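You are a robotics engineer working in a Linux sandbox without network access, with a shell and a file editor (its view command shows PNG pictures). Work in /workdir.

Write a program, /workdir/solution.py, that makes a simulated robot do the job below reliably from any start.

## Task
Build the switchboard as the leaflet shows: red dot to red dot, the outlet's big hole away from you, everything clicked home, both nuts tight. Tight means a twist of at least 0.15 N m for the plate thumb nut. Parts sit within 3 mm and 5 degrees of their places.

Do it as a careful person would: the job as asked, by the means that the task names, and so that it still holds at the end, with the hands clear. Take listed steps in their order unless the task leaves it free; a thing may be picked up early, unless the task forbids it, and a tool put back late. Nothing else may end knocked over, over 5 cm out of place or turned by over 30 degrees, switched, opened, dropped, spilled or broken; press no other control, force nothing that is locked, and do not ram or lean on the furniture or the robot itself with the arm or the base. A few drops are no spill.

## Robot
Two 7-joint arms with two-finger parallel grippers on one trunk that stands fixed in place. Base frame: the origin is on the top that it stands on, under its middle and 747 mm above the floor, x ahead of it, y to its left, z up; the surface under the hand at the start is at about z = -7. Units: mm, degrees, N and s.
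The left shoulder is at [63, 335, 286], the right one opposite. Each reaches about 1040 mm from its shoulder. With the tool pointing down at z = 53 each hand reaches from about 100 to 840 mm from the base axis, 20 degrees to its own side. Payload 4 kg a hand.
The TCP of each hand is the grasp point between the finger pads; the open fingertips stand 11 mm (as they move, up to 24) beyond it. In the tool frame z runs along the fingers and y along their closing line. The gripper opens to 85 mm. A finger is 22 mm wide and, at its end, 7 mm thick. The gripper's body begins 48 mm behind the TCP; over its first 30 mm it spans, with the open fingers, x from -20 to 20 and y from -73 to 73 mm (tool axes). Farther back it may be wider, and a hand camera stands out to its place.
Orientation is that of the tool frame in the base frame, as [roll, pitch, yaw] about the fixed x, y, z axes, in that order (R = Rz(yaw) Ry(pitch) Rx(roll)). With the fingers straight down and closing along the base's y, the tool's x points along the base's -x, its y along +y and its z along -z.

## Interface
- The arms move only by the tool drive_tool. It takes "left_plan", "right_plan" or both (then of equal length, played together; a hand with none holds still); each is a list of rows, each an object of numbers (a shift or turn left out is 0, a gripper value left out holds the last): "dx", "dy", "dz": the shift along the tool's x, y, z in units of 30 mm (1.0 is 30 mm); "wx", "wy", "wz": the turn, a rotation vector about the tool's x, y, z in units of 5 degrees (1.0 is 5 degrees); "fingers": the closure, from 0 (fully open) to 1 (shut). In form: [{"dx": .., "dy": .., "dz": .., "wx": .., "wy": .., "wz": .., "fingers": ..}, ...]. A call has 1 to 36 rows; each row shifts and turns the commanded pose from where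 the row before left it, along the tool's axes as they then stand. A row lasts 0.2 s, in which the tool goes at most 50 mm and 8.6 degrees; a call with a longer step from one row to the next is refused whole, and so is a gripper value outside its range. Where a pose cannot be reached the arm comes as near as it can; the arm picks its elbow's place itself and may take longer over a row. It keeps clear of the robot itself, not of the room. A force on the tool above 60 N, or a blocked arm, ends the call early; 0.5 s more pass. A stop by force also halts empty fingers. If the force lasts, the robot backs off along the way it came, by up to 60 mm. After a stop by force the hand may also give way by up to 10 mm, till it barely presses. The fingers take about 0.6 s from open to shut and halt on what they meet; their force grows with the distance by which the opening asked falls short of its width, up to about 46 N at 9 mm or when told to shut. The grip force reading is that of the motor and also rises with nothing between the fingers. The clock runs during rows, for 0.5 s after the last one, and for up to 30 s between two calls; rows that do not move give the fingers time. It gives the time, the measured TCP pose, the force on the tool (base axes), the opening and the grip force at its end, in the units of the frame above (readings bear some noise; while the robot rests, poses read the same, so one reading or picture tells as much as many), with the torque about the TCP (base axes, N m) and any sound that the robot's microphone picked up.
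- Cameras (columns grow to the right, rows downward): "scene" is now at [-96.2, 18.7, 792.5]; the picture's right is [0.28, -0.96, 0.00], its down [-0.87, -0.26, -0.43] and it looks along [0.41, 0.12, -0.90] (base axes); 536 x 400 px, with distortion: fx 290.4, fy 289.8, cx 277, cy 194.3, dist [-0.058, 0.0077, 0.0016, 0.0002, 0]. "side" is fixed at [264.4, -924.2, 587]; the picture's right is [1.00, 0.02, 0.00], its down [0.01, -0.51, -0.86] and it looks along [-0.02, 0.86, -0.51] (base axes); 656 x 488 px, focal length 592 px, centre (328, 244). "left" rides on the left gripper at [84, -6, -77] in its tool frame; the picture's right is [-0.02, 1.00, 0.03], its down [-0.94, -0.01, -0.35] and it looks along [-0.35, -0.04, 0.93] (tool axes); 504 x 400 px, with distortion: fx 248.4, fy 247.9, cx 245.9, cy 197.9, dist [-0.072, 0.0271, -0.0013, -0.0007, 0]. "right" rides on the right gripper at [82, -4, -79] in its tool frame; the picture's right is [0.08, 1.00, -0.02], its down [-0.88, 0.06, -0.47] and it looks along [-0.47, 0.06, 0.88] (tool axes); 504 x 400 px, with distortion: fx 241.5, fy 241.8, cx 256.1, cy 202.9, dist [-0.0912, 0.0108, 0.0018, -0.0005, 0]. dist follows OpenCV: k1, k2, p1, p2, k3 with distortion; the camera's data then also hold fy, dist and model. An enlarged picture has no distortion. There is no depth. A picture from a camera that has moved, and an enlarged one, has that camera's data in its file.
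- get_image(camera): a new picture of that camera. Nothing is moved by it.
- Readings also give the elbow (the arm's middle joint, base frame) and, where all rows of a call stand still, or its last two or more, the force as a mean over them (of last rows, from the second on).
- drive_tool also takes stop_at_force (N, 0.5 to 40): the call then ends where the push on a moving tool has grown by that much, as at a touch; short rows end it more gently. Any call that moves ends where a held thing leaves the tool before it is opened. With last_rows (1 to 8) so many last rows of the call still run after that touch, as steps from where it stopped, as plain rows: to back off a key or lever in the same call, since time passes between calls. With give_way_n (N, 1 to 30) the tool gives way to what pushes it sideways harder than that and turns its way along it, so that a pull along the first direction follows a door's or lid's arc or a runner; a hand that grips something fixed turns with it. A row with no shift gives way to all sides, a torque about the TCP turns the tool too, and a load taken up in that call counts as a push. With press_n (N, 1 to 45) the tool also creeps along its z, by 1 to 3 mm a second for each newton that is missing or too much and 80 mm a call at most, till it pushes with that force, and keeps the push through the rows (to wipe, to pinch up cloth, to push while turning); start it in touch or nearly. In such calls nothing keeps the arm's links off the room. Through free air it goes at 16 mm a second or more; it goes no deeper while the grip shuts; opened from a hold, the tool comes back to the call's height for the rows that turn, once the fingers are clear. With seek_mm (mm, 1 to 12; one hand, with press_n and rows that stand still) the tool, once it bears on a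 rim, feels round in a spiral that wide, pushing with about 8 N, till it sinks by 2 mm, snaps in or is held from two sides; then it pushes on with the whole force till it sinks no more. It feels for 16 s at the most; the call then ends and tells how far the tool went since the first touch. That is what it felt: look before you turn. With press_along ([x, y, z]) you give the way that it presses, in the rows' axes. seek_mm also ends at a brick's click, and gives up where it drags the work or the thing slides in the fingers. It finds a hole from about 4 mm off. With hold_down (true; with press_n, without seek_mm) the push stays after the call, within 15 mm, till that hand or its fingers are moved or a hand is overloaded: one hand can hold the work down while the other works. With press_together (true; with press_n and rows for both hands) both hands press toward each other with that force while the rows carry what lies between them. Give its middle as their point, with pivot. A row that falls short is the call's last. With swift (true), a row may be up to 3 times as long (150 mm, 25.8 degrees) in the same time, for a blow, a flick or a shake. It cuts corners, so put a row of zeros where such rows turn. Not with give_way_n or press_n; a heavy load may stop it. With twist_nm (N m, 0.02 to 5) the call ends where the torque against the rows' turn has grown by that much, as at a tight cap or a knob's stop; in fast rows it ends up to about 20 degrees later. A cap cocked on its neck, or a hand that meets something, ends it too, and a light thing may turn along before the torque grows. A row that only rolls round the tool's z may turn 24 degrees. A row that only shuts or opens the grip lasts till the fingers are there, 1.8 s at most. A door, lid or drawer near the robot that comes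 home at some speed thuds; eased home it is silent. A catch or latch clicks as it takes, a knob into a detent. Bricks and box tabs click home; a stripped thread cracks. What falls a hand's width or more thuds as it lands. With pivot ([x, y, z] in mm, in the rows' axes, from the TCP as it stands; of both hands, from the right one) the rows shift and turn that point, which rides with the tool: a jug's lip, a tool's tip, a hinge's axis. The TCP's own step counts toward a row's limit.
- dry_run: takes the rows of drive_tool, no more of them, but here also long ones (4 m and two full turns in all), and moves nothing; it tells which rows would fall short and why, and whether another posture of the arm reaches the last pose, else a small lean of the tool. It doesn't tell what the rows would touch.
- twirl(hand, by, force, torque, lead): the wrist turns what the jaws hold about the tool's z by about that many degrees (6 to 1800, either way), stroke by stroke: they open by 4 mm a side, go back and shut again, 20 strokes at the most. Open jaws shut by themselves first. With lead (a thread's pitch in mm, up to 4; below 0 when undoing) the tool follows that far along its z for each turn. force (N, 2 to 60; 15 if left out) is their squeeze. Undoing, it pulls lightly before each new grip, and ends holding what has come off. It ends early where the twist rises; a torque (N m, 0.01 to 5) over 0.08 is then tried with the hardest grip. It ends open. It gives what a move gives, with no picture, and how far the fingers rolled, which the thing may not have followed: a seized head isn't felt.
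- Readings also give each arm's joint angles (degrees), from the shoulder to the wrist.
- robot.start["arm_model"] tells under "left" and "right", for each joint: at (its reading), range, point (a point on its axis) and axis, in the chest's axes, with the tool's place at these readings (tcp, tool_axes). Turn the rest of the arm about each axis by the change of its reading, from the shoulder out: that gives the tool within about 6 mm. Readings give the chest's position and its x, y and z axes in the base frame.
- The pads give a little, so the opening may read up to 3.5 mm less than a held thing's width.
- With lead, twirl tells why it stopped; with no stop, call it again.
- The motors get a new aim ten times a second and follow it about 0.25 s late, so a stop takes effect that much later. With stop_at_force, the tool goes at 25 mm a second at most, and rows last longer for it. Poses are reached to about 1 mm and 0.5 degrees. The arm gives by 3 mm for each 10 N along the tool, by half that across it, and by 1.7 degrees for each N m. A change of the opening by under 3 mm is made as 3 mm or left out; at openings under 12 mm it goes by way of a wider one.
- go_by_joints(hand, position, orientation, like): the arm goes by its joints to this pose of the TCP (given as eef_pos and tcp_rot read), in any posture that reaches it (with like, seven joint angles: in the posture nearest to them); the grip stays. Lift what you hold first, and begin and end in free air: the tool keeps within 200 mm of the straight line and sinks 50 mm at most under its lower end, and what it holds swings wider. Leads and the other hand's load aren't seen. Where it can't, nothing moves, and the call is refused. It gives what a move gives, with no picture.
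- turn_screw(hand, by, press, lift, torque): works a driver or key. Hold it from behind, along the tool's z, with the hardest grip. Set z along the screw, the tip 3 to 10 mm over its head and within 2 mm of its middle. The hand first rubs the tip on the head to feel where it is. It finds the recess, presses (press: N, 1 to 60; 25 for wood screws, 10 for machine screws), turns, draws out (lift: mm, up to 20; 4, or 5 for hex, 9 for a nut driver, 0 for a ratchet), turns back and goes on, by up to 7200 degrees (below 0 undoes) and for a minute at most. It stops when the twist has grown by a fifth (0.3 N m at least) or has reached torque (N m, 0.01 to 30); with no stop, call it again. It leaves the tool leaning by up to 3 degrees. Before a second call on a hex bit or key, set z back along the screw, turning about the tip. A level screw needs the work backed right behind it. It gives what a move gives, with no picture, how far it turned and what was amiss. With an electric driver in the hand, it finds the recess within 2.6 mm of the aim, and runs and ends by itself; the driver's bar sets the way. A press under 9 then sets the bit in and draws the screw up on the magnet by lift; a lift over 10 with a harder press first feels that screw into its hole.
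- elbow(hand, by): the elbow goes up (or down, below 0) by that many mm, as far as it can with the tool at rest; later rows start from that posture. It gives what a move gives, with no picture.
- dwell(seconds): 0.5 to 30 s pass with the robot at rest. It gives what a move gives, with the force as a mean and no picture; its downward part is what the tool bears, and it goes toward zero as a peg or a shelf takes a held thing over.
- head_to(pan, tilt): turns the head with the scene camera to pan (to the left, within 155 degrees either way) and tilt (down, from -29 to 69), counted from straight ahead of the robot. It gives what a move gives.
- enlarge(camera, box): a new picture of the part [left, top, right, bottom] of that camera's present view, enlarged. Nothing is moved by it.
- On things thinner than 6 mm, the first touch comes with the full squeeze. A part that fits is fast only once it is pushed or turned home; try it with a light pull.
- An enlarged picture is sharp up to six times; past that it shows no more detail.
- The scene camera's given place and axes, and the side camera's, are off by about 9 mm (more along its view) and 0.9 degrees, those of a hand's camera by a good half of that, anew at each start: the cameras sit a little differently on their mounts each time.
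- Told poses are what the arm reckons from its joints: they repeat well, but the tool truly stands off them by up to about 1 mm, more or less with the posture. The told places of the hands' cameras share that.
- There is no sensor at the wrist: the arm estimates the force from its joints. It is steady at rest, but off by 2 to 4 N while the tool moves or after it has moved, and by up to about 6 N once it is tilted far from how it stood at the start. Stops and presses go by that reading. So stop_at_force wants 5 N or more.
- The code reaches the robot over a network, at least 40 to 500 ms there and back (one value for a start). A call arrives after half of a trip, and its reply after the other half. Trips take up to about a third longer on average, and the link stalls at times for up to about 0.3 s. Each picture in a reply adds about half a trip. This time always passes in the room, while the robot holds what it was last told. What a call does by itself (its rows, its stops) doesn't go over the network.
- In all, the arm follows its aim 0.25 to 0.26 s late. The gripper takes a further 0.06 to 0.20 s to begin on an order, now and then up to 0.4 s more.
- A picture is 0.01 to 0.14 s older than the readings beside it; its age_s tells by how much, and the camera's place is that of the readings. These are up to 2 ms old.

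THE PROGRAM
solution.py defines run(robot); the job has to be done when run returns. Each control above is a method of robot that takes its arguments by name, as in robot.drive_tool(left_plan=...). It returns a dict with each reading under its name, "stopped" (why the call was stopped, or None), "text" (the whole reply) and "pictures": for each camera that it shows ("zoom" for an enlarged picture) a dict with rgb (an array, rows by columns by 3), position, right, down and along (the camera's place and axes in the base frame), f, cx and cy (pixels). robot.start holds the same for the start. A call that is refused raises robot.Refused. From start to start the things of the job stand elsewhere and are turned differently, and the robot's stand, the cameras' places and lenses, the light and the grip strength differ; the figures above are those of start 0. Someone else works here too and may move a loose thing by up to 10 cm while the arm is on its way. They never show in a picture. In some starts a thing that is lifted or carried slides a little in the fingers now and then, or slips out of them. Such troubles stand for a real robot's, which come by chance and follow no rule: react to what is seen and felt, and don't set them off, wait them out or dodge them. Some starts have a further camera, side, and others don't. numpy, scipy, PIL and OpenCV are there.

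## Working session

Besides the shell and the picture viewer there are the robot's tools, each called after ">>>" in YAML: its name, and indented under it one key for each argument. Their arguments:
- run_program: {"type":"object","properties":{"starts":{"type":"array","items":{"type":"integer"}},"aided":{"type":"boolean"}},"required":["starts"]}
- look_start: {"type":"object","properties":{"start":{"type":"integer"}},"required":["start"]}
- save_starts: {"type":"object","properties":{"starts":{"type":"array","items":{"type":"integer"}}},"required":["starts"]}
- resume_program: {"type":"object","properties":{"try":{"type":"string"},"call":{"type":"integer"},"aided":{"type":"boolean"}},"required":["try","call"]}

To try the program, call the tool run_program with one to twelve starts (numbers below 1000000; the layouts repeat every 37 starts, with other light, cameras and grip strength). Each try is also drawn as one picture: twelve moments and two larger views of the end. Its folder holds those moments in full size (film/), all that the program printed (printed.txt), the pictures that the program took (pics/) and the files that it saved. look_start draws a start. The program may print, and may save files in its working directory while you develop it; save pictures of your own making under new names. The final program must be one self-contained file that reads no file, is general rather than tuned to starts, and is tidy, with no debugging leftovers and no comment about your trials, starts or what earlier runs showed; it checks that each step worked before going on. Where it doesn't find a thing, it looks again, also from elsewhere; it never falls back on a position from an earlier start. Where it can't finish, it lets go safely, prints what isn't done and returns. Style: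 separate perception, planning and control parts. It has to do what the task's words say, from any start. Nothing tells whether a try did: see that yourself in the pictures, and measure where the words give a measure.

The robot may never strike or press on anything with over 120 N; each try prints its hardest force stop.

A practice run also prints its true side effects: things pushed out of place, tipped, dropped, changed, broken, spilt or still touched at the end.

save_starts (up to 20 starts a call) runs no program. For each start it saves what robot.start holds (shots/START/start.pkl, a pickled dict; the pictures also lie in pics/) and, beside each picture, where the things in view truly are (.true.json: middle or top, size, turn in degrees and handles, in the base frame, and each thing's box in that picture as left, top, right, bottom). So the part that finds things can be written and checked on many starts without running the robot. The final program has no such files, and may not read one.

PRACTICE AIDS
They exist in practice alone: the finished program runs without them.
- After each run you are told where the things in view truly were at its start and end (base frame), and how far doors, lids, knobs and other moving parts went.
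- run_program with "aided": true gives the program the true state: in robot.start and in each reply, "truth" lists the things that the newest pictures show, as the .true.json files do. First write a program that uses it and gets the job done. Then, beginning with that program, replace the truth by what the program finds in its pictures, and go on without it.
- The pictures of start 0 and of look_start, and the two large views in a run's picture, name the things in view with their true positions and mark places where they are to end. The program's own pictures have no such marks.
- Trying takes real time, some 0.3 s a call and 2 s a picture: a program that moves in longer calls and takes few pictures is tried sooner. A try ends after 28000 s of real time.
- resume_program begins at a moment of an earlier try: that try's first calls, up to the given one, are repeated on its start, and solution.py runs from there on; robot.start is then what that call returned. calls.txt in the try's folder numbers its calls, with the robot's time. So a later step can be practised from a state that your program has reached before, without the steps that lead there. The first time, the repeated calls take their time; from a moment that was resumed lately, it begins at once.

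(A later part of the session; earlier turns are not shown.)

```bash
cd /workdir && cat src/n_plan.py src/p_arm.py
```

```text
# The leans about the fingers' closing line at which a part may be taken, with their costs.
LEANS = {0: 0, 11: 2, -11: 2, 21: 4, -21: 4, 30: 7, -28: 5, -33: 7, 45: 9, 57: 9, 62: 7, 66: 9}
PAD = 11.0


class Grasp:
    """A way to hold a part: `pose` is the tool's, `within` the part's pose in the tool frame.

    `leeway` is how much higher the part could still be held.
    """

    def __init__(self, kind, pose, within, width, leeway, cost):
        self.kind, self.pose, self.within, self.width, self.leeway, self.cost = kind, pose, within, width, leeway, cost
        self.opening = min(width + 20, 85)

    def above(self, height):
        """The tool's pose that far up the way by which it comes in."""
        closing = self.pose[:3, 1]
        return shift(*height * unit(UP - closing * closing[2])) @ self.pose

    def agrees_with(self, width):
        return -4.5 < width - self.width < 3

    def raise_by(self, height):
        raised = shift(z=height) @ self.pose
        self.pose, self.within = raised, inverse(raised) @ self.pose @ self.within

    @property
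    def suits_seat(self):
        """Whether the part can be fitted as it is held."""
        tool = inverse(self.within)
        tips = apply(tool, [(x, 0, tip_reach(self.width)) for x in (-PAD, PAD)])
        most_lean = 8 if self.kind.name == "nut" else 33
        centred = self.kind.long or -3.2 < tips[:, 0].mean() < 3.2 + 2.5 * self.kind.in_row
        return (centred and abs(tool[1, 1]) > 0.97 and angle_between(tool[:3, 2], -UP) < most_lean
                and min(self.kind.lowest - 1.3, 0.8) < tips[:, 2].min() < self.kind.grip_middle[2] + 2.5)


def same_poses(part):
    """The poses that all describe a part as it lies."""
    up = part.pose[2, :3]
    angles = part.kind.turns or (range(0, 360, 20) if abs(up[2]) > 0.9 else [heading(up)])
    return [part.pose @ turn(z=angle) for angle in angles]


def grasps(part, off_centre):
    """All ways to take a part, each as deep as its support, its seat and a quarter turn allow."""
    kind = part.kind
    axes = {1: 0} if kind.long else {1: 0, 2: 15} if kind.turns is None else {1: 0, 0: 1, 2: 15}
    offsets = (0, 25, -25, 50, -50, 80, -80) if kind.long else (0, 4, -4, 8, -8, 12, -12, 17, -17)[:1 + 8 * off_centre]
    leans = {**LEANS, 4: 6, -4: 6, 7: 12, -7: 12} if kind.name == "nut" else LEANS
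    for pose, axis, side, lean, offset in itertools.product(same_poses(part), axes, (1, -1), leans, offsets):
        closing = side * np.eye(3)[axis]
        slant = abs(closing @ pose[2, :3])
        if slant > 0.7 or (abs(lean) > 25 and (kind.long or off_centre)):
            continue
        up = unit(pose[2, :3] - closing * (closing @ pose[2, :3]))
        aside = np.cross(up, closing)
        middle, size = (kind.middle, kind.size) if axis == 2 else (kind.grip_middle, kind.grip_size)
        if abs(offset) > (size @ np.abs(aside) / 2 + 1.5 if kind.turns else 8):
            continue
        tool = np.eye(4)
        tool[:3, :3] = np.column_stack([aside, closing, -up]) @ turn(y=lean)[:3, :3]
        tip = middle + 6 * tool[:3, 2] + offset * aside
        normals = [up, -np.sign(lean) * aside] if abs(lean) > 25 else [up]
        limits = [(normal, np.min(kind.corners @ normal) + 2) for normal in normals]
        if up[2] > 0.8 and abs(lean) <= 30:
            limits = [(UP, kind.lowest)]
            tip[0] += 2.5 * kind.in_row  # keeps the pads off the module that was fitted before
        for normal, level in limits:
            tip += normal * max(level - normal @ tip + PAD * abs(normal @ tool[:3, 0]), 0)
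        tool[:3, 3] = tip - tip_reach(size[axis]) * tool[:3, 2]
        depth = (middle - tip) @ up + size[np.abs(up).argmax()] / 2
        leeway = 3 if kind.long else max(5, off_centre * (depth - 7))
        cost = leans[lean] + axes[axis] + abs(offset) / (12 if kind.long else 1.5) + 15 * slant
        yield Grasp(kind, pose @ tool, inverse(tool), size[axis], leeway, cost)


def clear_grasps(room, part, off_centre=False):
    """The grasps for which the hand has room, if need be less open or a little higher."""
    clear = []
    for width, group in itertools.groupby(sorted(grasps(part, off_centre), key=lambda g: g.width), lambda g: g.width):
        group = list(group)
        poses = np.array([grasp.pose for grasp in group])
        openings = np.minimum(width + np.array([20, 13, 7]), 85)
        shut = np.minimum(room.finger_room(poses, width) - 1.0, room.hand_room(poses, width))
        lacks = -np.array([np.minimum(room.finger_room(poses, opening) - 1.0, room.hand_room(poses, opening))
                           for opening in openings]).clip(max=np.minimum(shut, 0))
        costs = np.where(lacks < [grasp.leeway for grasp in group], 2 * lacks + [[0], [1.5], [5]], np.inf)
        for grasp, lack, cost in zip(group, lacks.T, costs.T):
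            if cost.min() < np.inf:
                grasp.opening, grasp.cost = openings[cost.argmin()], grasp.cost + cost.min()
                grasp.raise_by(lack[cost.argmin()])
                clear.append(grasp)
    return clear


def reach_costs(arm, poses, above=50.0):
    """Postures for tool poses, and what it costs to be there and somewhat higher."""
    postures, strain = arm.model.postures(poses)
    return postures, 0.12 * np.maximum(strain, arm.model.postures(shift(z=above) @ poses)[1])


def turns_to_go(poses):
    """Quarter turns that a part needs to stand upright."""
    return np.rint(angle_between(poses[..., :3, 2], UP) / 90)


Move = collections.namedtuple("Move", "cost arm grasp place final")


class Planner:
    """Finds the next move of a part toward its seat: straight there, or by way of a free spot on the table."""

    def __init__(self, crew, part, seat=None):
        self.crew, self.part, self.seat, self.kind = crew, part, seat, part.kind
        self.room = Room(crew.scene, part)

    def moves(self, whim):
        """Moves that bring the part on: the best, then ones with other grasps. With more whim they vary more."""
        for off_centre in (False, True):
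            yield from self._moves_with(clear_grasps(self.room, self.part, off_centre), whim)

    def _moves_with(self, choice, whim):
        for grasp, extra in zip(choice, np.random.default_rng(whim).uniform(0, 3, len(choice))):
            grasp.cost += extra * max(whim - 1, 0)
        for attempt in range(12):
            fitting = self._fitting_moves(choice) if attempt < 5 else []
            move = next(iter(fitting or filter(self._leads_on, self._table_moves(choice))), None)
            if not move:
                break
            yield move
            for grasp in choice:
                turned_by = angle_between(grasp.pose[:3, :3].T, move.grasp.pose[:3, :3].T)
                grasp.cost += 3 * (turned_by[2] < 8) + 10 * (turned_by.max() < 3)

    def drags(self, whim):
        """Ways to draw the part into the open with shut fingertips on its top: the arm, its first and last pose."""
        middle, heights = self.part.middle, self.part.corners[:, 2]
        space = Plan.depth_in(self.room.heights < heights.min() + 4)
        ways = turns(np.outer(np.arange(0, 360, 15), UP))[:, :3, 0] * 32
        way = max(ways, key=lambda way: np.sqrt(Plan.at(space, middle + np.outer((0.25, 0.5, 1), way))).sum())
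        angles = np.array(list(itertools.product(range(0, 360, 30), (0, 15, -15, 30, -30))))
        starts = np.array([pointing_down([*middle[:2], heights.max()], azimuth, lean)
                           @ shift(PAD * np.sign(lean), 0, -tip_reach(0)) for azimuth, lean in angles])
        costs = 0.1 * np.abs(angles[:, 1]) + np.random.default_rng(whim).uniform(0, whim, len(starts))
        for poses in (starts, shift(*way / 2) @ starts, shift(*way) @ starts):
            costs[(self.room.finger_room(poses, 0) < 1) | (self.room.hand_room(poses, 0) < 0)] = np.inf
        for arm in self.crew.by_ease(middle):
            total = costs + reach_costs(arm, starts)[1] + reach_costs(arm, shift(*way) @ starts)[1]
            for i in np.argsort(total)[:min(np.isfinite(total).sum(), 5)]:
                yield arm, starts[i], shift(*way) @ starts[i]

    def places_aside(self, arm):
        """Poses at which the arm can lay down the part that it holds, if need be on an edge."""
        arm.load.pose = arm.pose
        for lying in [*sorted(ways_to_lie(arm.load), key=turns_to_go), lying_like(self.part.pose, self.kind)]:
            yield from (place for _, place in self.spots(arm, arm.load, arm.joints, lying))

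    def _picks(self, choice):
        """For each arm the grasps that it reaches, with postures and costs."""
        for arm in self.crew.arms if choice else ():
            postures, costs = reach_costs(arm, np.array([grasp.pose for grasp in choice]))
            costs += [grasp.cost for grasp in choice] + 0.3 * arm.model.effort(arm.joints, postures)
            order = np.argsort(costs)[:np.isfinite(costs).sum()]
            if len(order):
                yield arm, [choice[i] for i in order], postures[order], costs[order] + (arm is not self.crew.working)

    def _fitting_moves(self, choice):
        moves = []
        for arm, held, postures, costs in self._picks([grasp for grasp in choice if grasp.suits_seat]):
            for angle in (0,) if self.kind.turns else (45,) if self.kind.name == "nut" else (-30, 0, 30):
                place = self.seat @ turn(z=angle)
                goals = place @ inverse(np.array([grasp.within for grasp in held]))
                ends, more = reach_costs(arm, goals)
                more += 0.5 * arm.model.effort(postures, ends)
                if self.kind.name == "nut":
                    more += 0.1 * np.maximum(-40 - ends[:, 6], 0)  # leaves the wrist room to screw
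                fits = np.isfinite(more) & (self.room.hand_room(goals, held[0].width + 10) > 0)
                moves += [Move(costs[i] + more[i], arm, held[i], place, True) for i in np.flatnonzero(fits)]
        return sorted(moves, key=lambda move: move.cost)

    def _table_moves(self, choice):
        moves = []
        for arm, held, postures, costs in self._picks(choice):
            options = [(cost + 25 * turns_to_go(lying), grasp, posture, lying)
                       for grasp, posture, cost in zip(held, postures, costs) for lying in ways_to_lie(grasp)]
            options.sort(key=lambda option: option[0])
            for _, group in itertools.groupby(options, lambda option: turns_to_go(option[3])):
                for cost, grasp, posture, lying in itertools.islice(group, 4):
                    moves += [Move(cost + more, arm, grasp, place, False)
                              for more, place in self.spots(arm, grasp, posture, lying)]
        return sorted(moves, key=lambda move: move.cost)[:80]

    def _leads_on(self, move):
        """Whether the part can be fitted, or turned further, from where a move leaves it."""
        choice = clear_grasps(self.room, Part(self.kind, move.place))
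        if turns_to_go(move.place) == 0:
            return bool(self._fitting_moves(choice))
        return any(turns_to_go(lying) < turns_to_go(move.place) and cost < 14
                   for _, held, _, costs in self._picks(choice)
                   for grasp, cost in zip(held, costs) for lying in ways_to_lie(grasp))

    def _free_points(self):
        """Free points of the table, with a cost for being cramped or unhandy for an arm that reaches the seat."""
        scene = self.crew.scene
        space = Plan.depth_in((self.room.heights < scene.level + 1) & scene.free)[::12, ::12]
        points, space = Plan.points(scene.level)[::12, ::12][space > 34], space[space > 34]
        unhandy = []
        for arm in self.crew.arms:
            distance, to_seat = (norm((place - arm.model.shoulder)[..., :2]) for place in (points, self.seat[:3, 3]))
            unhandy.append(0.06 * np.maximum(np.abs(distance - 450) - 130, 0) + 0.1 * max(abs(to_seat - 465) - 215, 0))
        cramped = 0.1 * np.maximum(75 - space, 0) + 0.04 * np.maximum(150 - points[:, 0], 0)
        return points, np.min(unhandy, axis=0) + cramped

    def spots(self, arm, grasp, posture, lying):
        """A few good poses, well apart and with their costs, at which a held part can be laid down so."""
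        points, costs = self._free_points
        yaws = np.outer(np.arange(0, 360, 20), UP)
        places = turns(np.tile(yaws, (len(points), 1)), np.repeat(points, len(yaws), axis=0)) @ lying
        goals = places @ inverse(grasp.within)
        ends, more = reach_costs(arm, goals, 30.0)
        costs = np.repeat(costs, len(yaws)) + more + arm.model.effort(posture, ends)
        costs += norm(goals[:, :3, 3] - grasp.pose[:3, 3]) / 150
        spots = []
        order = np.argsort(costs)[:np.isfinite(costs).sum()]
        for chunk in np.array_split(order, len(order) // 150 + 1) if len(order) else ():
            fits = ((self.room.hand_room(goals[chunk], grasp.opening) > 0)
                    & (self.room.finger_room(goals[chunk], grasp.opening, 6) > -0.5)
                    & (self.room.headroom(apply(places[chunk], self.kind.skin), 12).min(axis=-1) > -1.5))
            for i in chunk[fits]:
                if all(max(np.divide(gap(places[i], place), (120, 70))) > 1 for _, place in spots):
                    spots.append((costs[i], places[i]))
                if len(spots) == 4:
                    return spots
        return spots


def ways_to_lie(grasp):
    """Poses over the origin in which a held part can be laid on a level top without the hand touching it."""
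    poses = []
    for face in (np.eye(4), turn(y=90), turn(y=-90), turn(x=90), turn(x=-90), turn(x=180)):
        tool = face @ inverse(grasp.within)
        if abs(tool[2, 1]) < 0.3 and -36 < np.degrees(np.arctan2(tool[2, 0], -tool[2, 2])) < 68:
            poses.append(lying_like(face, grasp.kind))
    return poses


def misfit(part, seat):
    """How far a part's farthest corner is beside its seated place, and how far above it."""
    twist = heading((inverse(seat) @ part.pose)[:3, 0])
    nearest = min(part.kind.turns or [twist], key=lambda angle: abs(wrap(angle - twist)))
    off = part.corners - apply(seat @ turn(z=nearest), part.kind.corners)
    return norm(off[:, :2]).max(), off[:, 2].max()


# =============================================================================
# Control
# =============================================================================

class Link:
    """The robot, its latest readings, and a count of the snaps that it has heard."""

    def __init__(self, robot):
        self.robot, self.reading, self.snaps = robot, dict(robot.start), 0

    def call(self, control, **arguments):
        try:
            reply = getattr(self.robot, control)(**arguments)
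        except self.robot.Refused as refusal:
            raise Trouble(f"{control} was refused: {refusal}") from None
        self.reading.update(reply)
        self.snaps += any(sound in str(reply.get("heard")) for sound in ("snap", "click"))
        return reply


def rows_between(poses):
    """The rows of drive_tool that lead through these poses."""
    rows = []
    for before, after in zip(poses, poses[1:]):
        step = inverse(before) @ after
        values = np.append(step[:3, 3] / 30, turn_of(step) / 5)
        rows.append(dict(zip(("dx", "dy", "dz", "wx", "wy", "wz"), values.tolist())))
    return rows


class Arm:
    """One arm with its gripper and camera. `aim` is the pose that it was last told, `load` its grasp."""

    MOST_ROWS = 36

    def __init__(self, link, name):
        self.link, self.name = link, name
        self.side = 1 if name == "left" else -1
        self.model = ArmModel(link.reading["arm_model"][name], shift(*link.reading["chest position"]))
        self.calibration = Calibration(self.model)
        self.lens = View(link.call("get_image", camera=name)["pictures"][name])
        self.lens.pose = inverse(self.pose) @ self.lens.told
        self.palette = None
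        self.aim = self.pose
        self.load = None

    def read(self, what):
        return np.array(self.link.reading[f"{self.name}_{what}"], float)

    @property
    def pose(self):
        told = shift(*self.read("eef_pos"))
        told[:3, :3] = Rotation.from_euler("xyz", self.read("tcp_rot"), degrees=True).as_matrix()
        return self.calibration.bias(self.joints[None])[0] @ told

    @property
    def joints(self):
        return self.read("joint angles")

    @property
    def width(self):
        return float(self.read("width"))

    @property
    def held(self):
        """The part in the hand, where it is now."""
        return Part(self.load.kind, self.pose @ self.load.within)

    def photograph(self, point=None, span=None):
        """An undistorted view: all that the camera sees, or span mm about a point."""
        size = self.lens.size
        middle = half = size / 2
        if point is not None:
            local = apply(self.lens.pose @ inverse(self.pose @ self.lens.pose @ self.calibration.mount), point)
            half = half * np.clip(span * self.lens.focal[0] / self.lens.depth(local) / size[1], 1 / 6, 1)
            middle = np.clip(self.lens.project(local), half, size - half)
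        box = np.rint([*(middle - half), *(middle + half)]).astype(int).tolist()
        picture = self.link.call("enlarge", camera=self.name, box=box)["pictures"]["zoom"]
        view = View(picture, self.joints, self.palette)
        self.calibration.correct([view])
        view.cover(self.pose, finger_shape(round(self.width), 1.0 if self.load else 3.0))
        if self.palette:
            view.cover(np.eye(4), TRUNK + SHOULDERS)
        return view

    def drive(self, rows, **options):
        """Plays rows, and tells why they were stopped, if they were."""
        stopped = self.link.call("drive_tool", **{f"{self.name}_plan": rows}, **options)["stopped"]
        if stopped:
            self.aim = self.pose
        if self.load and not self.load.agrees_with(self.width):
            self.aim = self.pose
            raise Trouble(f"the {self.load.kind.name} slipped in the {self.name} hand")
        return stopped

    def can_follow(self, poses):
        stride = len(poses) // (self.MOST_ROWS - 8) + 1
        rows = rows_between([self.aim, *poses[:-7:stride], *poses[-7:]])
        try:
            reply = self.link.call("dry_run", **{f"{self.name}_plan": rows})
        except Trouble:
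            return False
        return f"{self.name} hand would fall short" not in reply

    def move(self, *poses, step=45.0):
        """Goes through the poses in free air, at most step mm in a row."""
        path = subdivide([self.aim, *poses], step, 8.3)
        rows = rows_between(path + path[-1:])
        for first in range(0, len(rows), self.MOST_ROWS):
            stopped = self.drive(rows[first:first + self.MOST_ROWS])
            if stopped:
                raise Trouble(f"the {self.name} arm stopped: {stopped}")
        self.arrive(path[-1])

    def arrive(self, goal):
        distance, angle = gap(self.pose, goal)
        self.aim = goal if distance < 4 and angle < 1.2 else self.pose
        if distance > 12 or angle > 4:
            raise Trouble(f"the {self.name} hand ended {distance:.0f} mm and {angle:.0f} degrees short")

    def trim(self, goal, angle=0.5):
        """Goes to a pose nearby, and makes up for what it misses it by."""
        for _ in range(4):
            self.aim = blend(self.aim, self.pose, 0.6)
            self.move(goal, step=10)
            if np.all(np.less(gap(self.pose, goal), (0.9, angle))):
                break

    def travel(self, goal, room, then=()):
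        """Goes to a pose, clear of the room, if it can go on from there through the poses `then`."""
        self.raise_elbow()
        self.step_aside(room)
        for way in routes(self, room, goal):
            if self.can_follow([*way, *then]):
                self.move(*way)
                self.unwind(room)
                return True
        return False

    def step_aside(self, room):
        """Rises and moves away from anything tall that the hand has come too near to."""
        raised = shift(z=60) @ self.aim
        if room.spare(raised, self.width, self.load) < 0:
            poses = np.array([shift(*reach * turn(z=bearing)[:3, 0]) @ raised
                              for reach in (15, 30, 60) for bearing in range(0, 360, 30)])
            for pose in poses[(room.spare(poses, self.width, self.load) > 12)][:5]:
                if self.can_follow([raised, pose]):
                    self.move(raised, pose, step=20)
                    break

    def raise_elbow(self):
        """Takes out the sag that the elbow gathers on the arm's ways."""
        (posture,), (strain,) = self.model.postures(self.aim[None])
        sag = self.model.elbow_height(posture) - self.model.elbow_height(self.joints)
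        if strain < np.inf and sag > 30:
            with contextlib.suppress(Trouble):
                self.link.call("elbow", hand=self.name, by=float(sag))

    def unwind(self, room):
        """Takes out the twist that the upper arm gathers on its ways, if there is room to."""
        self.raise_elbow()
        (posture,), (strain,) = self.model.postures(self.aim[None])
        if strain < np.inf and not self.load and abs(posture[2] - self.joints[2]) > 30:
            sway = joint_path(self.model, [self.joints, posture], self.aim, self.aim)
            if room.spare(sway, self.width).min() > 15 and norm(sway[:, :3, 3] - self.aim[:3, 3]).max() < 60:
                with contextlib.suppress(Trouble):
                    self.take_posture(self.aim)

    def feel(self, goal, step=1.5, force=6.0):
        """Goes toward a pose till it meets something, and tells whether it did."""
        start = self.aim
        path = subdivide([start, goal], max(step, gap(start, goal)[0] / (self.MOST_ROWS - 2)), 2.0)
        if not self.drive(rows_between(path + path[-1:]), stop_at_force=force):
            self.arrive(goal)
            return False
        way = goal[:3, 3] - start[:3, 3]
        self.aim = blend(start, goal, way @ (self.pose[:3, 3] - start[:3, 3]) / (way @ way))
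        return True

    def press(self, force, goal=None, **options):
        """Presses straight down, for a moment or on the way to a goal, and eases off again."""
        down = (-UP @ self.aim[:3, :3]).tolist()
        rows = [{"dx": 0.0}] * 7 if goal is None else rows_between(subdivide([self.aim, goal], 2.0, 2.0))
        self.drive(rows, press_n=force, press_along=down, **options)
        self.drive([{"dx": 0.0}] * 3, press_n=4, press_along=down)
        self.aim = self.pose

    def rise(self, height, step=15.0):
        self.move(shift(z=height) @ self.aim, step=step)

    def set_fingers(self, width):
        self.drive([{"fingers": float(np.clip(1 - width / 85, 0, 1))}, {"dx": 0.0}])

    def screw(self, angle, torque):
        """Screws on what lies between the fingers. Tells how far they rolled, and why they stopped, if they did."""
        reply = self.link.call("twirl", hand=self.name, by=angle, force=20, torque=torque, lead=LEAD)
        self.aim = self.pose
        return abs(float(reply.get("fingers rolled", 0))), reply["stopped"]

    def swing(self, start, end):
        """Goes round the column from one bearing to another, high over the table."""
        bearings = np.linspace(start, end, int(abs(end - start) / 6.5) + 2)
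        self.move(*(sweep_pose(self, bearing) for bearing in bearings[1:]))

    def take_posture(self, pose):
        """Goes by the joints to the easiest posture at a pose."""
        angles = Rotation.from_matrix(pose[:3, :3]).as_euler("xyz", degrees=True)
        self.link.call("go_by_joints", hand=self.name, position=pose[:3, 3].tolist(),
                       orientation=angles.tolist(), like=self.model.postures(pose[None])[0][0].tolist())
        self.arrive(pose)
```

```bash
cd /workdir && ls tmp/t4*.py dev/t4*.py 2>/dev/null; cat $(ls tmp/t47.py dev/t47.py 2>/dev/null); cat dev/rec.py; cat tmp/x_drop.py tmp/x_seed.py; cat dev/mkresume.py
```

```text
dev/t4.py
dev/t40.py
dev/t41.py
dev/t42.py
dev/t43.py
dev/t44.py
dev/t45.py
dev/t46.py
dev/t47.py
from t34 import *
ims=[]
for run in sys.argv[1:]:
    n=0;print('\n',run,end=' ')
    for v in rviews(run,lambda r:r['tag'][0]=='confirm'):
        p=min(v.parts,key=lambda p:norm(p.middle-v.rec['args'][0]));v.others=[o for o in v.others if o[0] is not p.pose]
        if p.kind.name not in('switch','bell push','outlet'): continue
        s=follow([v],p,(4,4,0,4,4,8));E=Evidence(v);up=s.pose[2,2]>.9
        print(p.kind.name[0]+'U'*int(up),round(E.score(p.kind,s.pose)[0]-E.score(p.kind,s.pose@turn(z=180))[0]),end='; ')
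        if up and p.kind.name=='switch' and n<2:
            n+=1;c=v.project(p.middle+8*UP).astype(int);ims.append(cv2.getRectSubPix(v.rgb[...,::-1].copy(),(230,180),c.tolist()))
sheet(ims,6)


# ---- development only: log and record views
import sys as _sys, pickle as _pickle, time as _time, builtins as _b, resource as _res, traceback as _tb
_out=open('out.txt','w',buffering=1); np.set_printoptions(suppress=True,precision=1,linewidth=200)
_LINK=[None];_VIEWS=open('views.pkl','wb');_N=[0];_TRUTH=[[]];_CREW=[None]
_NAME={'fuse module':'fuse','indicator module':'indicator','outlet module':'outlet','switch module':'switch','bell push module':'bell push','fan regulator module':'regulator','fuse carrier':'carrier','regulator cap':'cap','plate thumb nut':'nut','module grid':'grid','face plate':'plate'}
_CAP=[4500,7,0]
_acc=Fitter.accept
def _ac(self,part,step): _acc(self,part,step);_CAP[2]=0;log('ACCEPT',step.name)
Fitter.accept=_ac
def log(*a):
    t=_LINK[0].reading['time'] if _LINK[0] else 0
    _b.print(f'[{t:.0f} c{_N[0]}]',*a,file=_out)
def print(*a):
    log('PRINT',*a);_CAP[2]+=1
    if not str(a[0]).startswith('Trying'): _b.print(*a)
def check(s):
    m=apply(s.pose,s.kind.middle)
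    if not _TRUTH[0]: return ''
    t=min(_TRUTH[0],key=lambda t:norm(m-t['centre']));n=_NAME.get(t['name'],t['name'])
    return f"T{'' if n==s.kind.name else ' WRONG '+n} {m-t['centre']} tilt {t.get('tilt')}" if norm(m-t['centre'])<25 else 'T none'
_call=Link.call
def _c(self,control,**k):
    _LINK[0]=self;_N[0]+=1
    if self.reading['time']>_CAP[0] or _CAP[2]>_CAP[1]: raise SystemExit('dev cap')
    try: r=_call(self,control,**k)
    except Trouble as e: log(' REFUSED',str(e)[:200]);raise
    self.last=r
    if r.get('truth') is not None and r.get('pictures'):
        t=r['truth'];_TRUTH[0]=t['things'] if isinstance(t,dict) else t
    if control not in('enlarge','get_image','dry_run'):
        ex=[x[:230] for x in r['text'].split('\n') if x and not x.startswith(('left_','right_','chest','head pan','time','left j','right j','truth','stops so far'))]
        if ex: log('  ..',*ex)
    return r
Link.call=_c
_photo=Arm.photograph
def _p(self,*a,**k):
    v=_photo(self,*a,**k);v.id=_N[0];r=self.link.last
    cv2.imwrite(f'v{v.id:04d}.png',v.rgb[...,::-1],[cv2.IMWRITE_PNG_COMPRESSION,1])
    f=_sys._getframe(1);tag=[]
    while f and len(tag)<8: tag.append(f.f_code.co_name);f=f.f_back
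    sc=_CREW[0].scene if _CREW[0] else None
    _pickle.dump(dict(id=v.id,arm=self.name,tag=tag,pic={k:x for k,x in r['pictures']['zoom'].items() if k!='rgb'},tool=self.pose,width=self.width,joints=self.joints,pose=v.pose,args=a,truth=r.get('truth'),time=self.link.reading['time'],
      load=self.load and (self.load.kind.name,self.load.within),scale=sc and sc.box.kind.scale,level=sc and sc.level,parts=sc and [(p.kind.name,p.pose,p.fitted) for p in sc.parts],palette=self.palette and vars(self.palette)),_VIEWS);_VIEWS.flush()
    return v
Arm.photograph=_p
_move=Arm.move
def _m(self,*a,**k):
    try: _move(self,*a,**k)
    finally: log(' mv',self.name,_sys._getframe(1).f_code.co_name,len(a),self.pose[:3,3],'err',self.pose[:3,3]-a[-1][:3,3],'%.2f'%gap(self.pose,a[-1])[1],self.joints.astype(int))
Arm.move=_m
_tp=Arm.take_posture
def _t(self,p):
    _tp(self,p);log(' posture',self.name,self.joints.astype(int),'err',self.pose[:3,3]-p[:3,3])
Arm.take_posture=_t
_cf=Arm.can_follow
def _f(self,poses):
    r=_cf(self,poses)
    if not r: log(' NOFOLLOW',self.name,len(poses),poses[-1][:3,3],str(self.link.last.get(f'{self.name} hand would fall short'))[:200])
    return r
Arm.can_follow=_f
_ci=Crew.__init__
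def _i(self,robot): _ci(self,robot);_CREW[0]=self
Crew.__init__=_i
def _state(name):
    c=_CREW[0];sc=c.scene
    _pickle.dump(dict(call=_N[0],scale=sc.box.kind.scale,level=sc.level,parts=[(p.kind.name,p.pose,p.fitted) for p in sc.parts],lost=[(p.kind.name,p.pose,p.fitted) for p in sc.lost],working=c.working and c.working.name,
      arms={a.name:dict(mount=a.calibration.mount,zeros=a.calibration.zeros,palette=vars(a.palette),aim=a.aim,joints=a.joints,lens=a.lens.pose) for a in c.arms}),open(name,'wb'))
_adv=Fitter.advance
def _a(self,part,step,whim):
    if not hasattr(self,'saved'):
        self.saved=1;np.savez_compressed('maps.npz',furniture=self.scene.furniture,top=self.scene.top,free=self.scene.free)
    _state(f's{_N[0]:04d}.pkl')
    log('ADVANCE',step.name,part.middle,'rss',_res.getrusage(0).ru_maxrss//1024,'cpu',round(_time.process_time()))
    return _adv(self,part,step,whim)
Fitter.advance=_a
_run=run
def run(robot):
    _pickle.dump({k:v for k,v in robot.start.items() if k!='pictures'},open('start.pkl','wb'))
    try: _run(robot)
    except SystemExit: print('DEV CAP')
    except Exception: log(_tb.format_exc());raise
    log('END rss',_res.getrusage(0).ru_maxrss//1024,'cpu',round(_time.process_time()))
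_COUNT=99;_CAP[0]=9000
_RNG=np.random.default_rng(_SEED);_DONE=set();_ins=Fitter.insert
def _drop(self,arm,step,spin):
    if step in _DONE: return _ins(self,arm,step,spin)
    _DONE.add(step);kind=arm.load.kind
    off=shift(_RNG.uniform(-60,60),_RNG.uniform(-28,28))@turn(z=_RNG.uniform(-40,40)) if not kind.long else shift(_RNG.uniform(-40,40),_RNG.uniform(-10,50))@turn(z=_RNG.uniform(-10,10))
    goal=self.scene.seat(step)@off@spin@inverse(arm.load.within);room=Room(self.scene)
    goal=shift(z=max(kind.entry+24,14-room.spare(goal,arm.width,arm.load)))@goal
    if not arm.travel(goal,room): return _ins(self,arm,step,spin)
    log('DROP',step.name,off[:2,3])
    arm.link.call('drive_tool',**{arm.name+'_plan':[{'fingers':max(0,1-(arm.width+12)/85)},{'dx':0.},{'dx':0.},{'fingers':1.}]})
    arm.drive([{'dx':0.}])
Fitter.insert=_drop
_SEED=2
"""mkresume.py RUN CALL [extra.py]: solution.py that goes on from a saved state"""
import sys,pickle,base64,zlib,subprocess,numpy as np
run,call=sys.argv[1],int(sys.argv[2]);d=f'/workdir/runs/{run}/'
S=pickle.load(open(d+f's{call:04d}.pkl','rb'));S['start']=pickle.load(open(d+'start.pkl','rb'));S['maps']=dict(np.load(d+'maps.npz'))
open('/workdir/tmp/resume.py','w').write('_BLOB='+repr(base64.b64encode(zlib.compress(pickle.dumps(S))))+'''
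import base64 as _b64, zlib as _z, types as _ty
def _restore(robot):
    S=_pickle.loads(_z.decompress(_b64.b64decode(_BLOB)))
    _pickle.dump(S['start'],open('start.pkl','wb'))
    for k,v in S['start'].items(): robot.start.setdefault(k,v)
    robot.start.update(robot.dwell(seconds=0.5));_N[0]=S['call']+1
    crew=Crew(robot);sc=crew.scene=Scene.__new__(Scene);sc.level=S['level'];sc.kinds=make_kinds(S['scale']);sc.small_kinds=[k for k in sc.kinds.values() if not k.long]
    vars(sc).update(S['maps']);sc.parts=[Part(sc.kinds[n],p,f) for n,p,f in S['parts']];sc.lost=[Part(sc.kinds[n],p,f) for n,p,f in S['lost']];sc.box=sc.parts[0];sc.false_places=[]
    for a in crew.arms:
        d=S['arms'][a.name];a.calibration.mount,a.calibration.zeros=d['mount'],d['zeros'];a.palette=_ty.SimpleNamespace(**d['palette']);a.aim=d['aim']
    crew.working=next((a for a in crew.arms if a.name==S['working']),None)
    lookout=Lookout(crew);return crew,lookout,Fitter(crew,lookout),STEPS[sum(p.fitted for p in sc.parts)-1:]
def _go(robot):
    crew,lookout,fitter,to_do=_restore(robot)
    for step in to_do[:_COUNT]:
        if not do_step(fitter,step): break
_COUNT=2
def run(robot):
    try: _go(robot)
    except SystemExit: print('DEV CAP')
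    except Exception: log(_tb.format_exc());raise
''')
subprocess.run(['./mk.sh','tmp/resume.py',*sys.argv[3:]])
```

```bash
cd /workdir && cat src/f_survey.py src/l_room.py
```

```text
class Plan:
    """The table as seen from above, put together from several views."""

    CELL = 2.0
    CORNER = np.float32([-300, -1150])
    SHAPE = (680, 1150)
    BANDS = [np.s_[row:row + 40] for row in range(0, 680, 40)]

    def __init__(self, views, level):
        self.level = level
        shares = self.blend(views, self.points(level + 12), lambda view: [view.colours.table, view.colours.wood, 1])
        self.table, self.wood, self.other = shares[0], shares[1], shares[2] - shares[0] - shares[1]
        self.bare = self._bare(views)
        self.top = self.footprint(self.points()[largest_piece(self.bare)][::7])

    @classmethod
    def cells(cls, points):
        """Row and column of points."""
        return (np.asarray(points)[..., :2] - cls.CORNER) / cls.CELL

    @classmethod
    def at(cls, layer, points):
        """What a layer holds under points."""
        cells = np.clip(cls.cells(points) + 0.5, 0, np.subtract(cls.SHAPE, 1)).astype(int)
        return layer[cells[..., 0], cells[..., 1]]

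    @classmethod
    def points(cls, z=0.0):
        x, y = np.indices(cls.SHAPE, np.float32) * cls.CELL + cls.CORNER[:, None, None]
        return np.dstack([x, y, np.full_like(x, z)])

    @classmethod
    def footprint(cls, points):
        mask = np.zeros(cls.SHAPE, np.uint8)
        fill_hull(mask, cls.cells(points)[:, ::-1], 1)
        return mask > 0

    @classmethod
    def depth_in(cls, mask):
        """How many mm each cell lies inside a mask."""
        return cv2.distanceTransform(mask.astype(np.uint8), cv2.DIST_L2, 5) * cls.CELL

    @classmethod
    def grown(cls, mask, by):
        """A mask grown by so many mm, or shrunk if that is below 0."""
        return cls.depth_in(~mask) <= by if by > 0 else cls.depth_in(mask) > -by

    @classmethod
    def blend(cls, views, points, layers_of):
        """What layers of the views show at these points, trusting steep views most; 0 where unseen."""
        sums = None
        for view in views:
            clear = view.clear.astype(np.float32)
            image = np.dstack([layer * clear for layer in layers_of(view)] + [clear])
            sums = np.zeros((*cls.SHAPE, image.shape[2]), np.float32) if sums is None else sums
            for rows in cls.BANDS:
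                pixels = view.project(points[rows])
                weight = view.shows(pixels, 1) * unit(view.eye - points[rows])[..., 2] ** 8
                sums[rows] += view.sample(image, pixels) * weight[..., None]
            view.forget()
        *totals, trust = cv2.split(sums)
        return [np.where(trust > 0.02, total / (trust + 1e-9), 0) for total in totals]

    def _bare(self, views):
        """Where any view shows the bare table."""
        points = self.points(self.level)
        seen = np.zeros(self.SHAPE, bool)
        for view in views:
            table = ndimage.binary_erosion(view.colours.table > 0.7, np.ones((2, 2)))
            for rows in self.BANDS:
                pixels, steep = view.project(points[rows]), unit(view.eye - points[rows])[..., 2] > 0.45
                seen[rows] |= view.pick(table, pixels) & view.shows(pixels, 1) & steep
            view.forget()
        return self.grown(self.grown(seen, -4), 4)

    def locate(self, kind, taken=()):
        """The pose, at height 0, at which a long thing's top view matches best."""
        free = self.top.copy()
        for part in taken:
            free &= ~self.footprint(part.corners)
        layers = [cv2.pyrDown(layer * free) for layer in (self.table, self.wood, self.other)]
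        half = int(kind.size[0] / self.CELL / 4) + 8
        best = (-np.inf, None)
        for yaw in np.arange(-180.0, 0.0, 1.5):
            drawing = np.zeros((4 * half + 1,) * 2, np.uint8)
            for solid in kind.solids:
                cells = apply(turn(z=yaw), solid.corners)[:, 1::-1] / self.CELL + 2 * half
                fill_hull(drawing, cells, 1 if solid.colour == "wood" else 2)
            solid, around = drawing > 0, self.grown(drawing > 0, 14) & (drawing == 0)
            patterns = [around / around.sum(), (drawing == 1) / solid.sum(), (drawing == 2) / solid.sum()]
            score = sum(cv2.filter2D(layer, -1, 4 * cv2.pyrDown(pattern), borderType=cv2.BORDER_CONSTANT)
                        for layer, pattern in zip(layers, patterns)) - 1
            if score.max() > best[0]:
                cell = np.unravel_index(score.argmax(), score.shape)
                best = (score.max(), shift(*(self.CORNER + 2 * self.CELL * np.array(cell))) @ turn(z=yaw))
        return best[1]

    def furniture(self, known):
        """Heights of what isn't of the kit: rests, leaflet, clutter, the wall and the robot's trunk."""
        explained = ~self.grown(self.top, -15)
        for corners in [part.corners for part in known] + [solid.corners for solid in TRUNK]:
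            explained |= self.footprint(corners)
        explained = self.grown(explained, 5)
        x = self.points()[..., 0]
        beyond = self.depth_in(~self.top)
        wall = (beyond > 0) & (x > x[self.top].max() - 200)
        heights = np.where(wall, 700, np.clip(2 * (beyond - 100), 0, 250)).astype(np.float32)
        heights[(self.wood > 0.4) & ~explained] = 11
        bulky = self.grown(self.grown(~self.bare & ~explained & (x > 200), -30), 45) & ~self.bare
        pieces, count = ndimage.label(bulky & ~explained)
        for piece in range(1, count + 1):
            heights = np.maximum(heights, self._bulk_heights(self.points()[pieces == piece]))
        return stand_on(heights + np.float32(self.level), np.eye(4), TRUNK)

    def _bulk_heights(self, points):
        """A wide thing is taken to slope up from its front edge, like the leaflet; a small one is a lump."""
        area = self.grown(self.footprint(points), 6)
        if np.ptp(points[:, 1]) < 250:
            return area * np.float32(100 if len(points) > 700 else 0)
        normals = np.array([turn(z=angle)[:3, 0] for angle in range(-50, 51)])
        reach = points @ normals.T
        front = np.percentile(reach, 0.5, axis=0)
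        best = np.argmax(np.sum(reach < front + 10, axis=0))
        return (area * np.clip(1.6 * (self.points() @ normals[best] - front[best] + 10), 0, 280)).astype(np.float32)


def largest_piece(mask):
    pieces, _ = ndimage.label(mask)
    return pieces == np.argmax(np.bincount(pieces.ravel())[1:]) + 1


def stand_on(heights, pose, solids):
    """Raises a plan of heights to the tops of these solids."""
    for solid in solids:
        corners = apply(pose, solid.corners)
        cells = Plan.cells(corners)
        low = np.maximum(cells.min(axis=0).astype(int), 0)
        high = np.maximum(cells.max(axis=0).astype(int) + 2, 0)
        patch = heights[low[0]:high[0], low[1]:high[1]]
        if patch.size:
            tops = np.full(patch.shape, -np.inf, np.float32)
            fill_hull(tops, (cells - low)[:, ::-1], float(corners[:, 2].max()))
            np.maximum(patch, tops, out=patch)
    return heights


def red_dot_first(views, part):
    """A long part's pose, turned so that its red dot lies where its shape has it."""
    dot = next(solid for solid in part.kind.solids if solid.colour == "red").corners.mean(axis=0)
    ring = np.array([turn(z=angle)[:3, 0] for angle in range(0, 360, 30)])

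    def redness(pose):
        steps = []
        for view in views:
            pixels = view.project(apply(pose, dot + np.array([2.0, 7.0])[:, None, None] * ring))
            if view.shows(pixels, 1).all():
                inner, outer = np.median(view.sample(view.colours.green + view.colours.blue / 2, pixels), axis=1)
                steps.append(outer - inner)
        return np.percentile(steps, 75) if steps else 0.1

    return max((part.pose, part.pose @ turn(z=180)), key=redness)


class Room:
    """How high things stand at each place of the table."""

    WRIST = np.outer(np.linspace(-175, -340, 8), UP)

    def __init__(self, scene, without=None):
        self.level, self.heights = scene.level, scene.heights(without)
        self._grown = {}

    def headroom(self, points, radius):
        """How far points are above all that stands within radius of them."""
        if radius not in self._grown:
            steps = round(radius / Plan.CELL)
            square = round(0.41 * steps)
            cross = cv2.getStructuringElement(cv2.MORPH_CROSS, (3, 3))
            self._grown[radius] = cv2.dilate(cv2.dilate(self.heights, cross, iterations=steps - square),
                                             np.ones((2 * square + 1,) * 2))
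        return points[..., 2] - Plan.at(self._grown[radius], points)

    def finger_room(self, poses, width, radius=2):
        return self.headroom(apply(poses, hand_points(round(width))[0]), radius).min(axis=-1)

    def hand_room(self, poses, width):
        """Room to spare under the hand's body and the wrist."""
        return np.minimum(self.headroom(apply(poses, hand_points(round(width))[1]), 6).min(axis=-1) - 5,
                          self.headroom(apply(poses, self.WRIST), 58).min(axis=-1) - 55)

    def spare(self, poses, width, load=None):
        """Room under all of the hand and under what it holds."""
        spare = np.minimum(self.finger_room(poses, width, 6), self.hand_room(poses, width) + 5)
        if load:
            spare = np.minimum(spare, self.headroom(apply(poses @ load.within, load.kind.skin), 6).min(axis=-1))
        return spare

    def in_sight(self, eyes, target):
        """Whether nothing stands between eyes and a target, or the top of what stands there."""
        target = target - min(self.headroom(target, 2), 0) * UP
        line = target + (eyes - target)[:, None] * np.linspace(0.05, 1, 60)[:, None]
        return self.headroom(line, 2).min(axis=-1) > 0


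def routes(arm, room, goal):
    """Ways for an arm's tool to a goal that clear the room, the lowest first.

    Each follows the joints from one posture to the other, so that none runs into a stop,
    and begins and ends straight up or down.
    """
    model, start = arm.model, arm.aim
    (posture,), (strain,) = model.postures(goal[None])
    if strain == np.inf:
        return
    first, last = model.stretched(arm.joints), model.stretched(posture)
    high_ways = []
    for vias in ([], [first], [last], [first, last]):
        poses = joint_path(model, [arm.joints, *vias, posture], start, goal)
        natural = np.maximum(poses[:, 2, 3], min(start[2, 3], goal[2, 3]))
        least = poses[:, 2, 3] - room.spare(poses, arm.width, arm.load) + 12
        least[[0, -1]] = np.maximum(least, natural)[[0, -1]]
        for floor in [least] * bool(arm.load) + [np.maximum(least, natural)]:
            way = [*lifted(poses, floor, 25.0 if arm.load else 40.0), goal]
            if least.max() < max(start[2, 3], goal[2, 3]) + 70:
                yield way
            else:
                high_ways.append((floor.max(), way))
    yield from (way for _, way in sorted(high_ways, key=lambda entry: entry[0]))


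def joint_path(model, postures, start, goal):
    """Closely spaced tool poses through some postures, made to begin at start and end at goal."""
    poses = model.forward(np.vstack([np.linspace(before, after, int(40 * model.effort(before, after)) + 2)
                                     for before, after in zip(postures, postures[1:])]))
    share = np.linspace(0, 1, len(poses))[:, None]
    off = inverse(poses[[0, -1]]) @ np.array([start, goal])
    weights = np.hstack([1 - share, share])
    return poses @ turns(weights @ turn_of(off), weights @ off[:, :3, 3])


def lifted(poses, floor, step):
    """The poses in steps of about one row, at heights that rise once over a floor and sink again."""
    def steps():
        between = inverse(poses[:-1]) @ poses[1:]
        return norm(between[:, :3, 3]), norm(turn_of(between))

    lengths, angles = steps()
    way = np.append(0, np.cumsum(lengths + 2 * angles))
    heights = np.max(floor - 0.6 * np.maximum(np.abs(way[:, None] - way) - 25, 0), axis=1)
    poses = poses.copy()
    poses[:, 2, 3] = np.minimum(np.maximum.accumulate(heights), np.maximum.accumulate(heights[::-1])[::-1])
    lengths, angles = steps()
    rows = np.append(0, np.cumsum(np.maximum(lengths / step, angles / 7.5) + 1e-6))
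    marks = np.interp(np.linspace(0, rows[-1], int(rows[-1]) + 2), rows, np.arange(len(rows)))[1:-1]
    between = [blend(poses[int(mark)], poses[int(mark) + 1], mark % 1) for mark in marks]
    return [poses[0], poses[0], *between, poses[-1], poses[-1]]


class Viewpoints:
    """A spread of tool poses from which an arm's camera has a free view of a target."""

    def __init__(self, arm, room, target, distances, lowest_angle=24.0):
        draw = functools.partial(np.random.default_rng(0).uniform, size=1200)
        angles = np.column_stack([draw(0, 360), draw(155, 205), draw(-28, 32)])
        poses = poses_of(Rotation.from_euler("ZXY", angles, degrees=True))
        slopes = np.tan(np.radians([draw(-lowest_angle, -2), draw(-26, 26), draw(45, 45)])).T
        outward = -np.einsum("nij,nj->ni", poses[:, :3, :3], unit(slopes))
        eyes = target + outward * draw(*distances)[:, None]
        poses[:, :3, 3] = eyes - poses[:, :3, :3] @ arm.lens.eye
        postures, strain = arm.model.postures(poses)
        strain += np.abs(postures[:, 2]) / 2 + np.maximum(12 - postures[:, 1], 0)
        strain += np.maximum(postures[:, 0] - 70, 0) / 2 + np.maximum(postures[:, 3] - 125, 0)
        good = np.flatnonzero((strain < 60) & (outward[:, 2] > 0.55) & (poses[:, 2, 3] > room.level + 90)
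                              & ((poses[:, 0, 3] > -30) | (arm.side * poses[:, 1, 3] > 330))
                              & (norm(poses[:, :2, 3] - arm.model.shoulder[:2]) > 150) & room.in_sight(eyes, target))
        body = apply(poses[good], hand_points(85)[1][::4])
        good = good[(room.finger_room(poses[good], 85, 6) > 25) & (room.hand_room(poses[good], 85) > 20)
                    & (room.headroom(body, 24).min(axis=-1, initial=99) > 10)]
        self.arm, self.poses, self.postures, self.strain = arm, poses[good], postures[good], strain[good]
        self.outward, self.eyes = outward[good], eyes[good]

    def ranked(self, penalty):
        """The poses, those first that are soon reached and have a low penalty."""
        cost = self.arm.model.effort(self.arm.joints, self.postures) + 0.06 * self.strain + penalty
        return self.poses[np.argsort(cost)]

    def unlike(self, views, target):
        """Steep poses first if there are no views yet, else those from a new direction."""
        if not views:
            return self.ranked(0.3 * np.maximum(angle_between(self.outward, UP) - 12, 0))
        novelty = np.min([angle_between(self.outward, view.eye - target) for view in views], axis=0)
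        return self.ranked(0.4 * np.maximum(42 - novelty, 0))

    def most_varied(self, views):
        """Poses that differ most from these views in place and in turn."""
        axes = (self.poses @ self.arm.lens.pose)[:, :3, :3]
        novelty = np.min([norm(self.eyes - view.eye) / 3 + angle_between(axes[..., 2], view.pose[:3, 2])
                          + angle_between(axes[..., 0], view.pose[:3, 0]) / 2 for view in views], axis=0)
        return self.ranked(-0.15 * novelty)


def sweep_pose(arm, bearing, height=330.0):
    """A pose high over the table, so many degrees round to the arm's own side."""
    place = arm.model.shoulder + 380 * turn(z=arm.side * bearing)[:3, 0]
    return pointing_down([*place[:2], height], arm.side * (bearing + 90))
```

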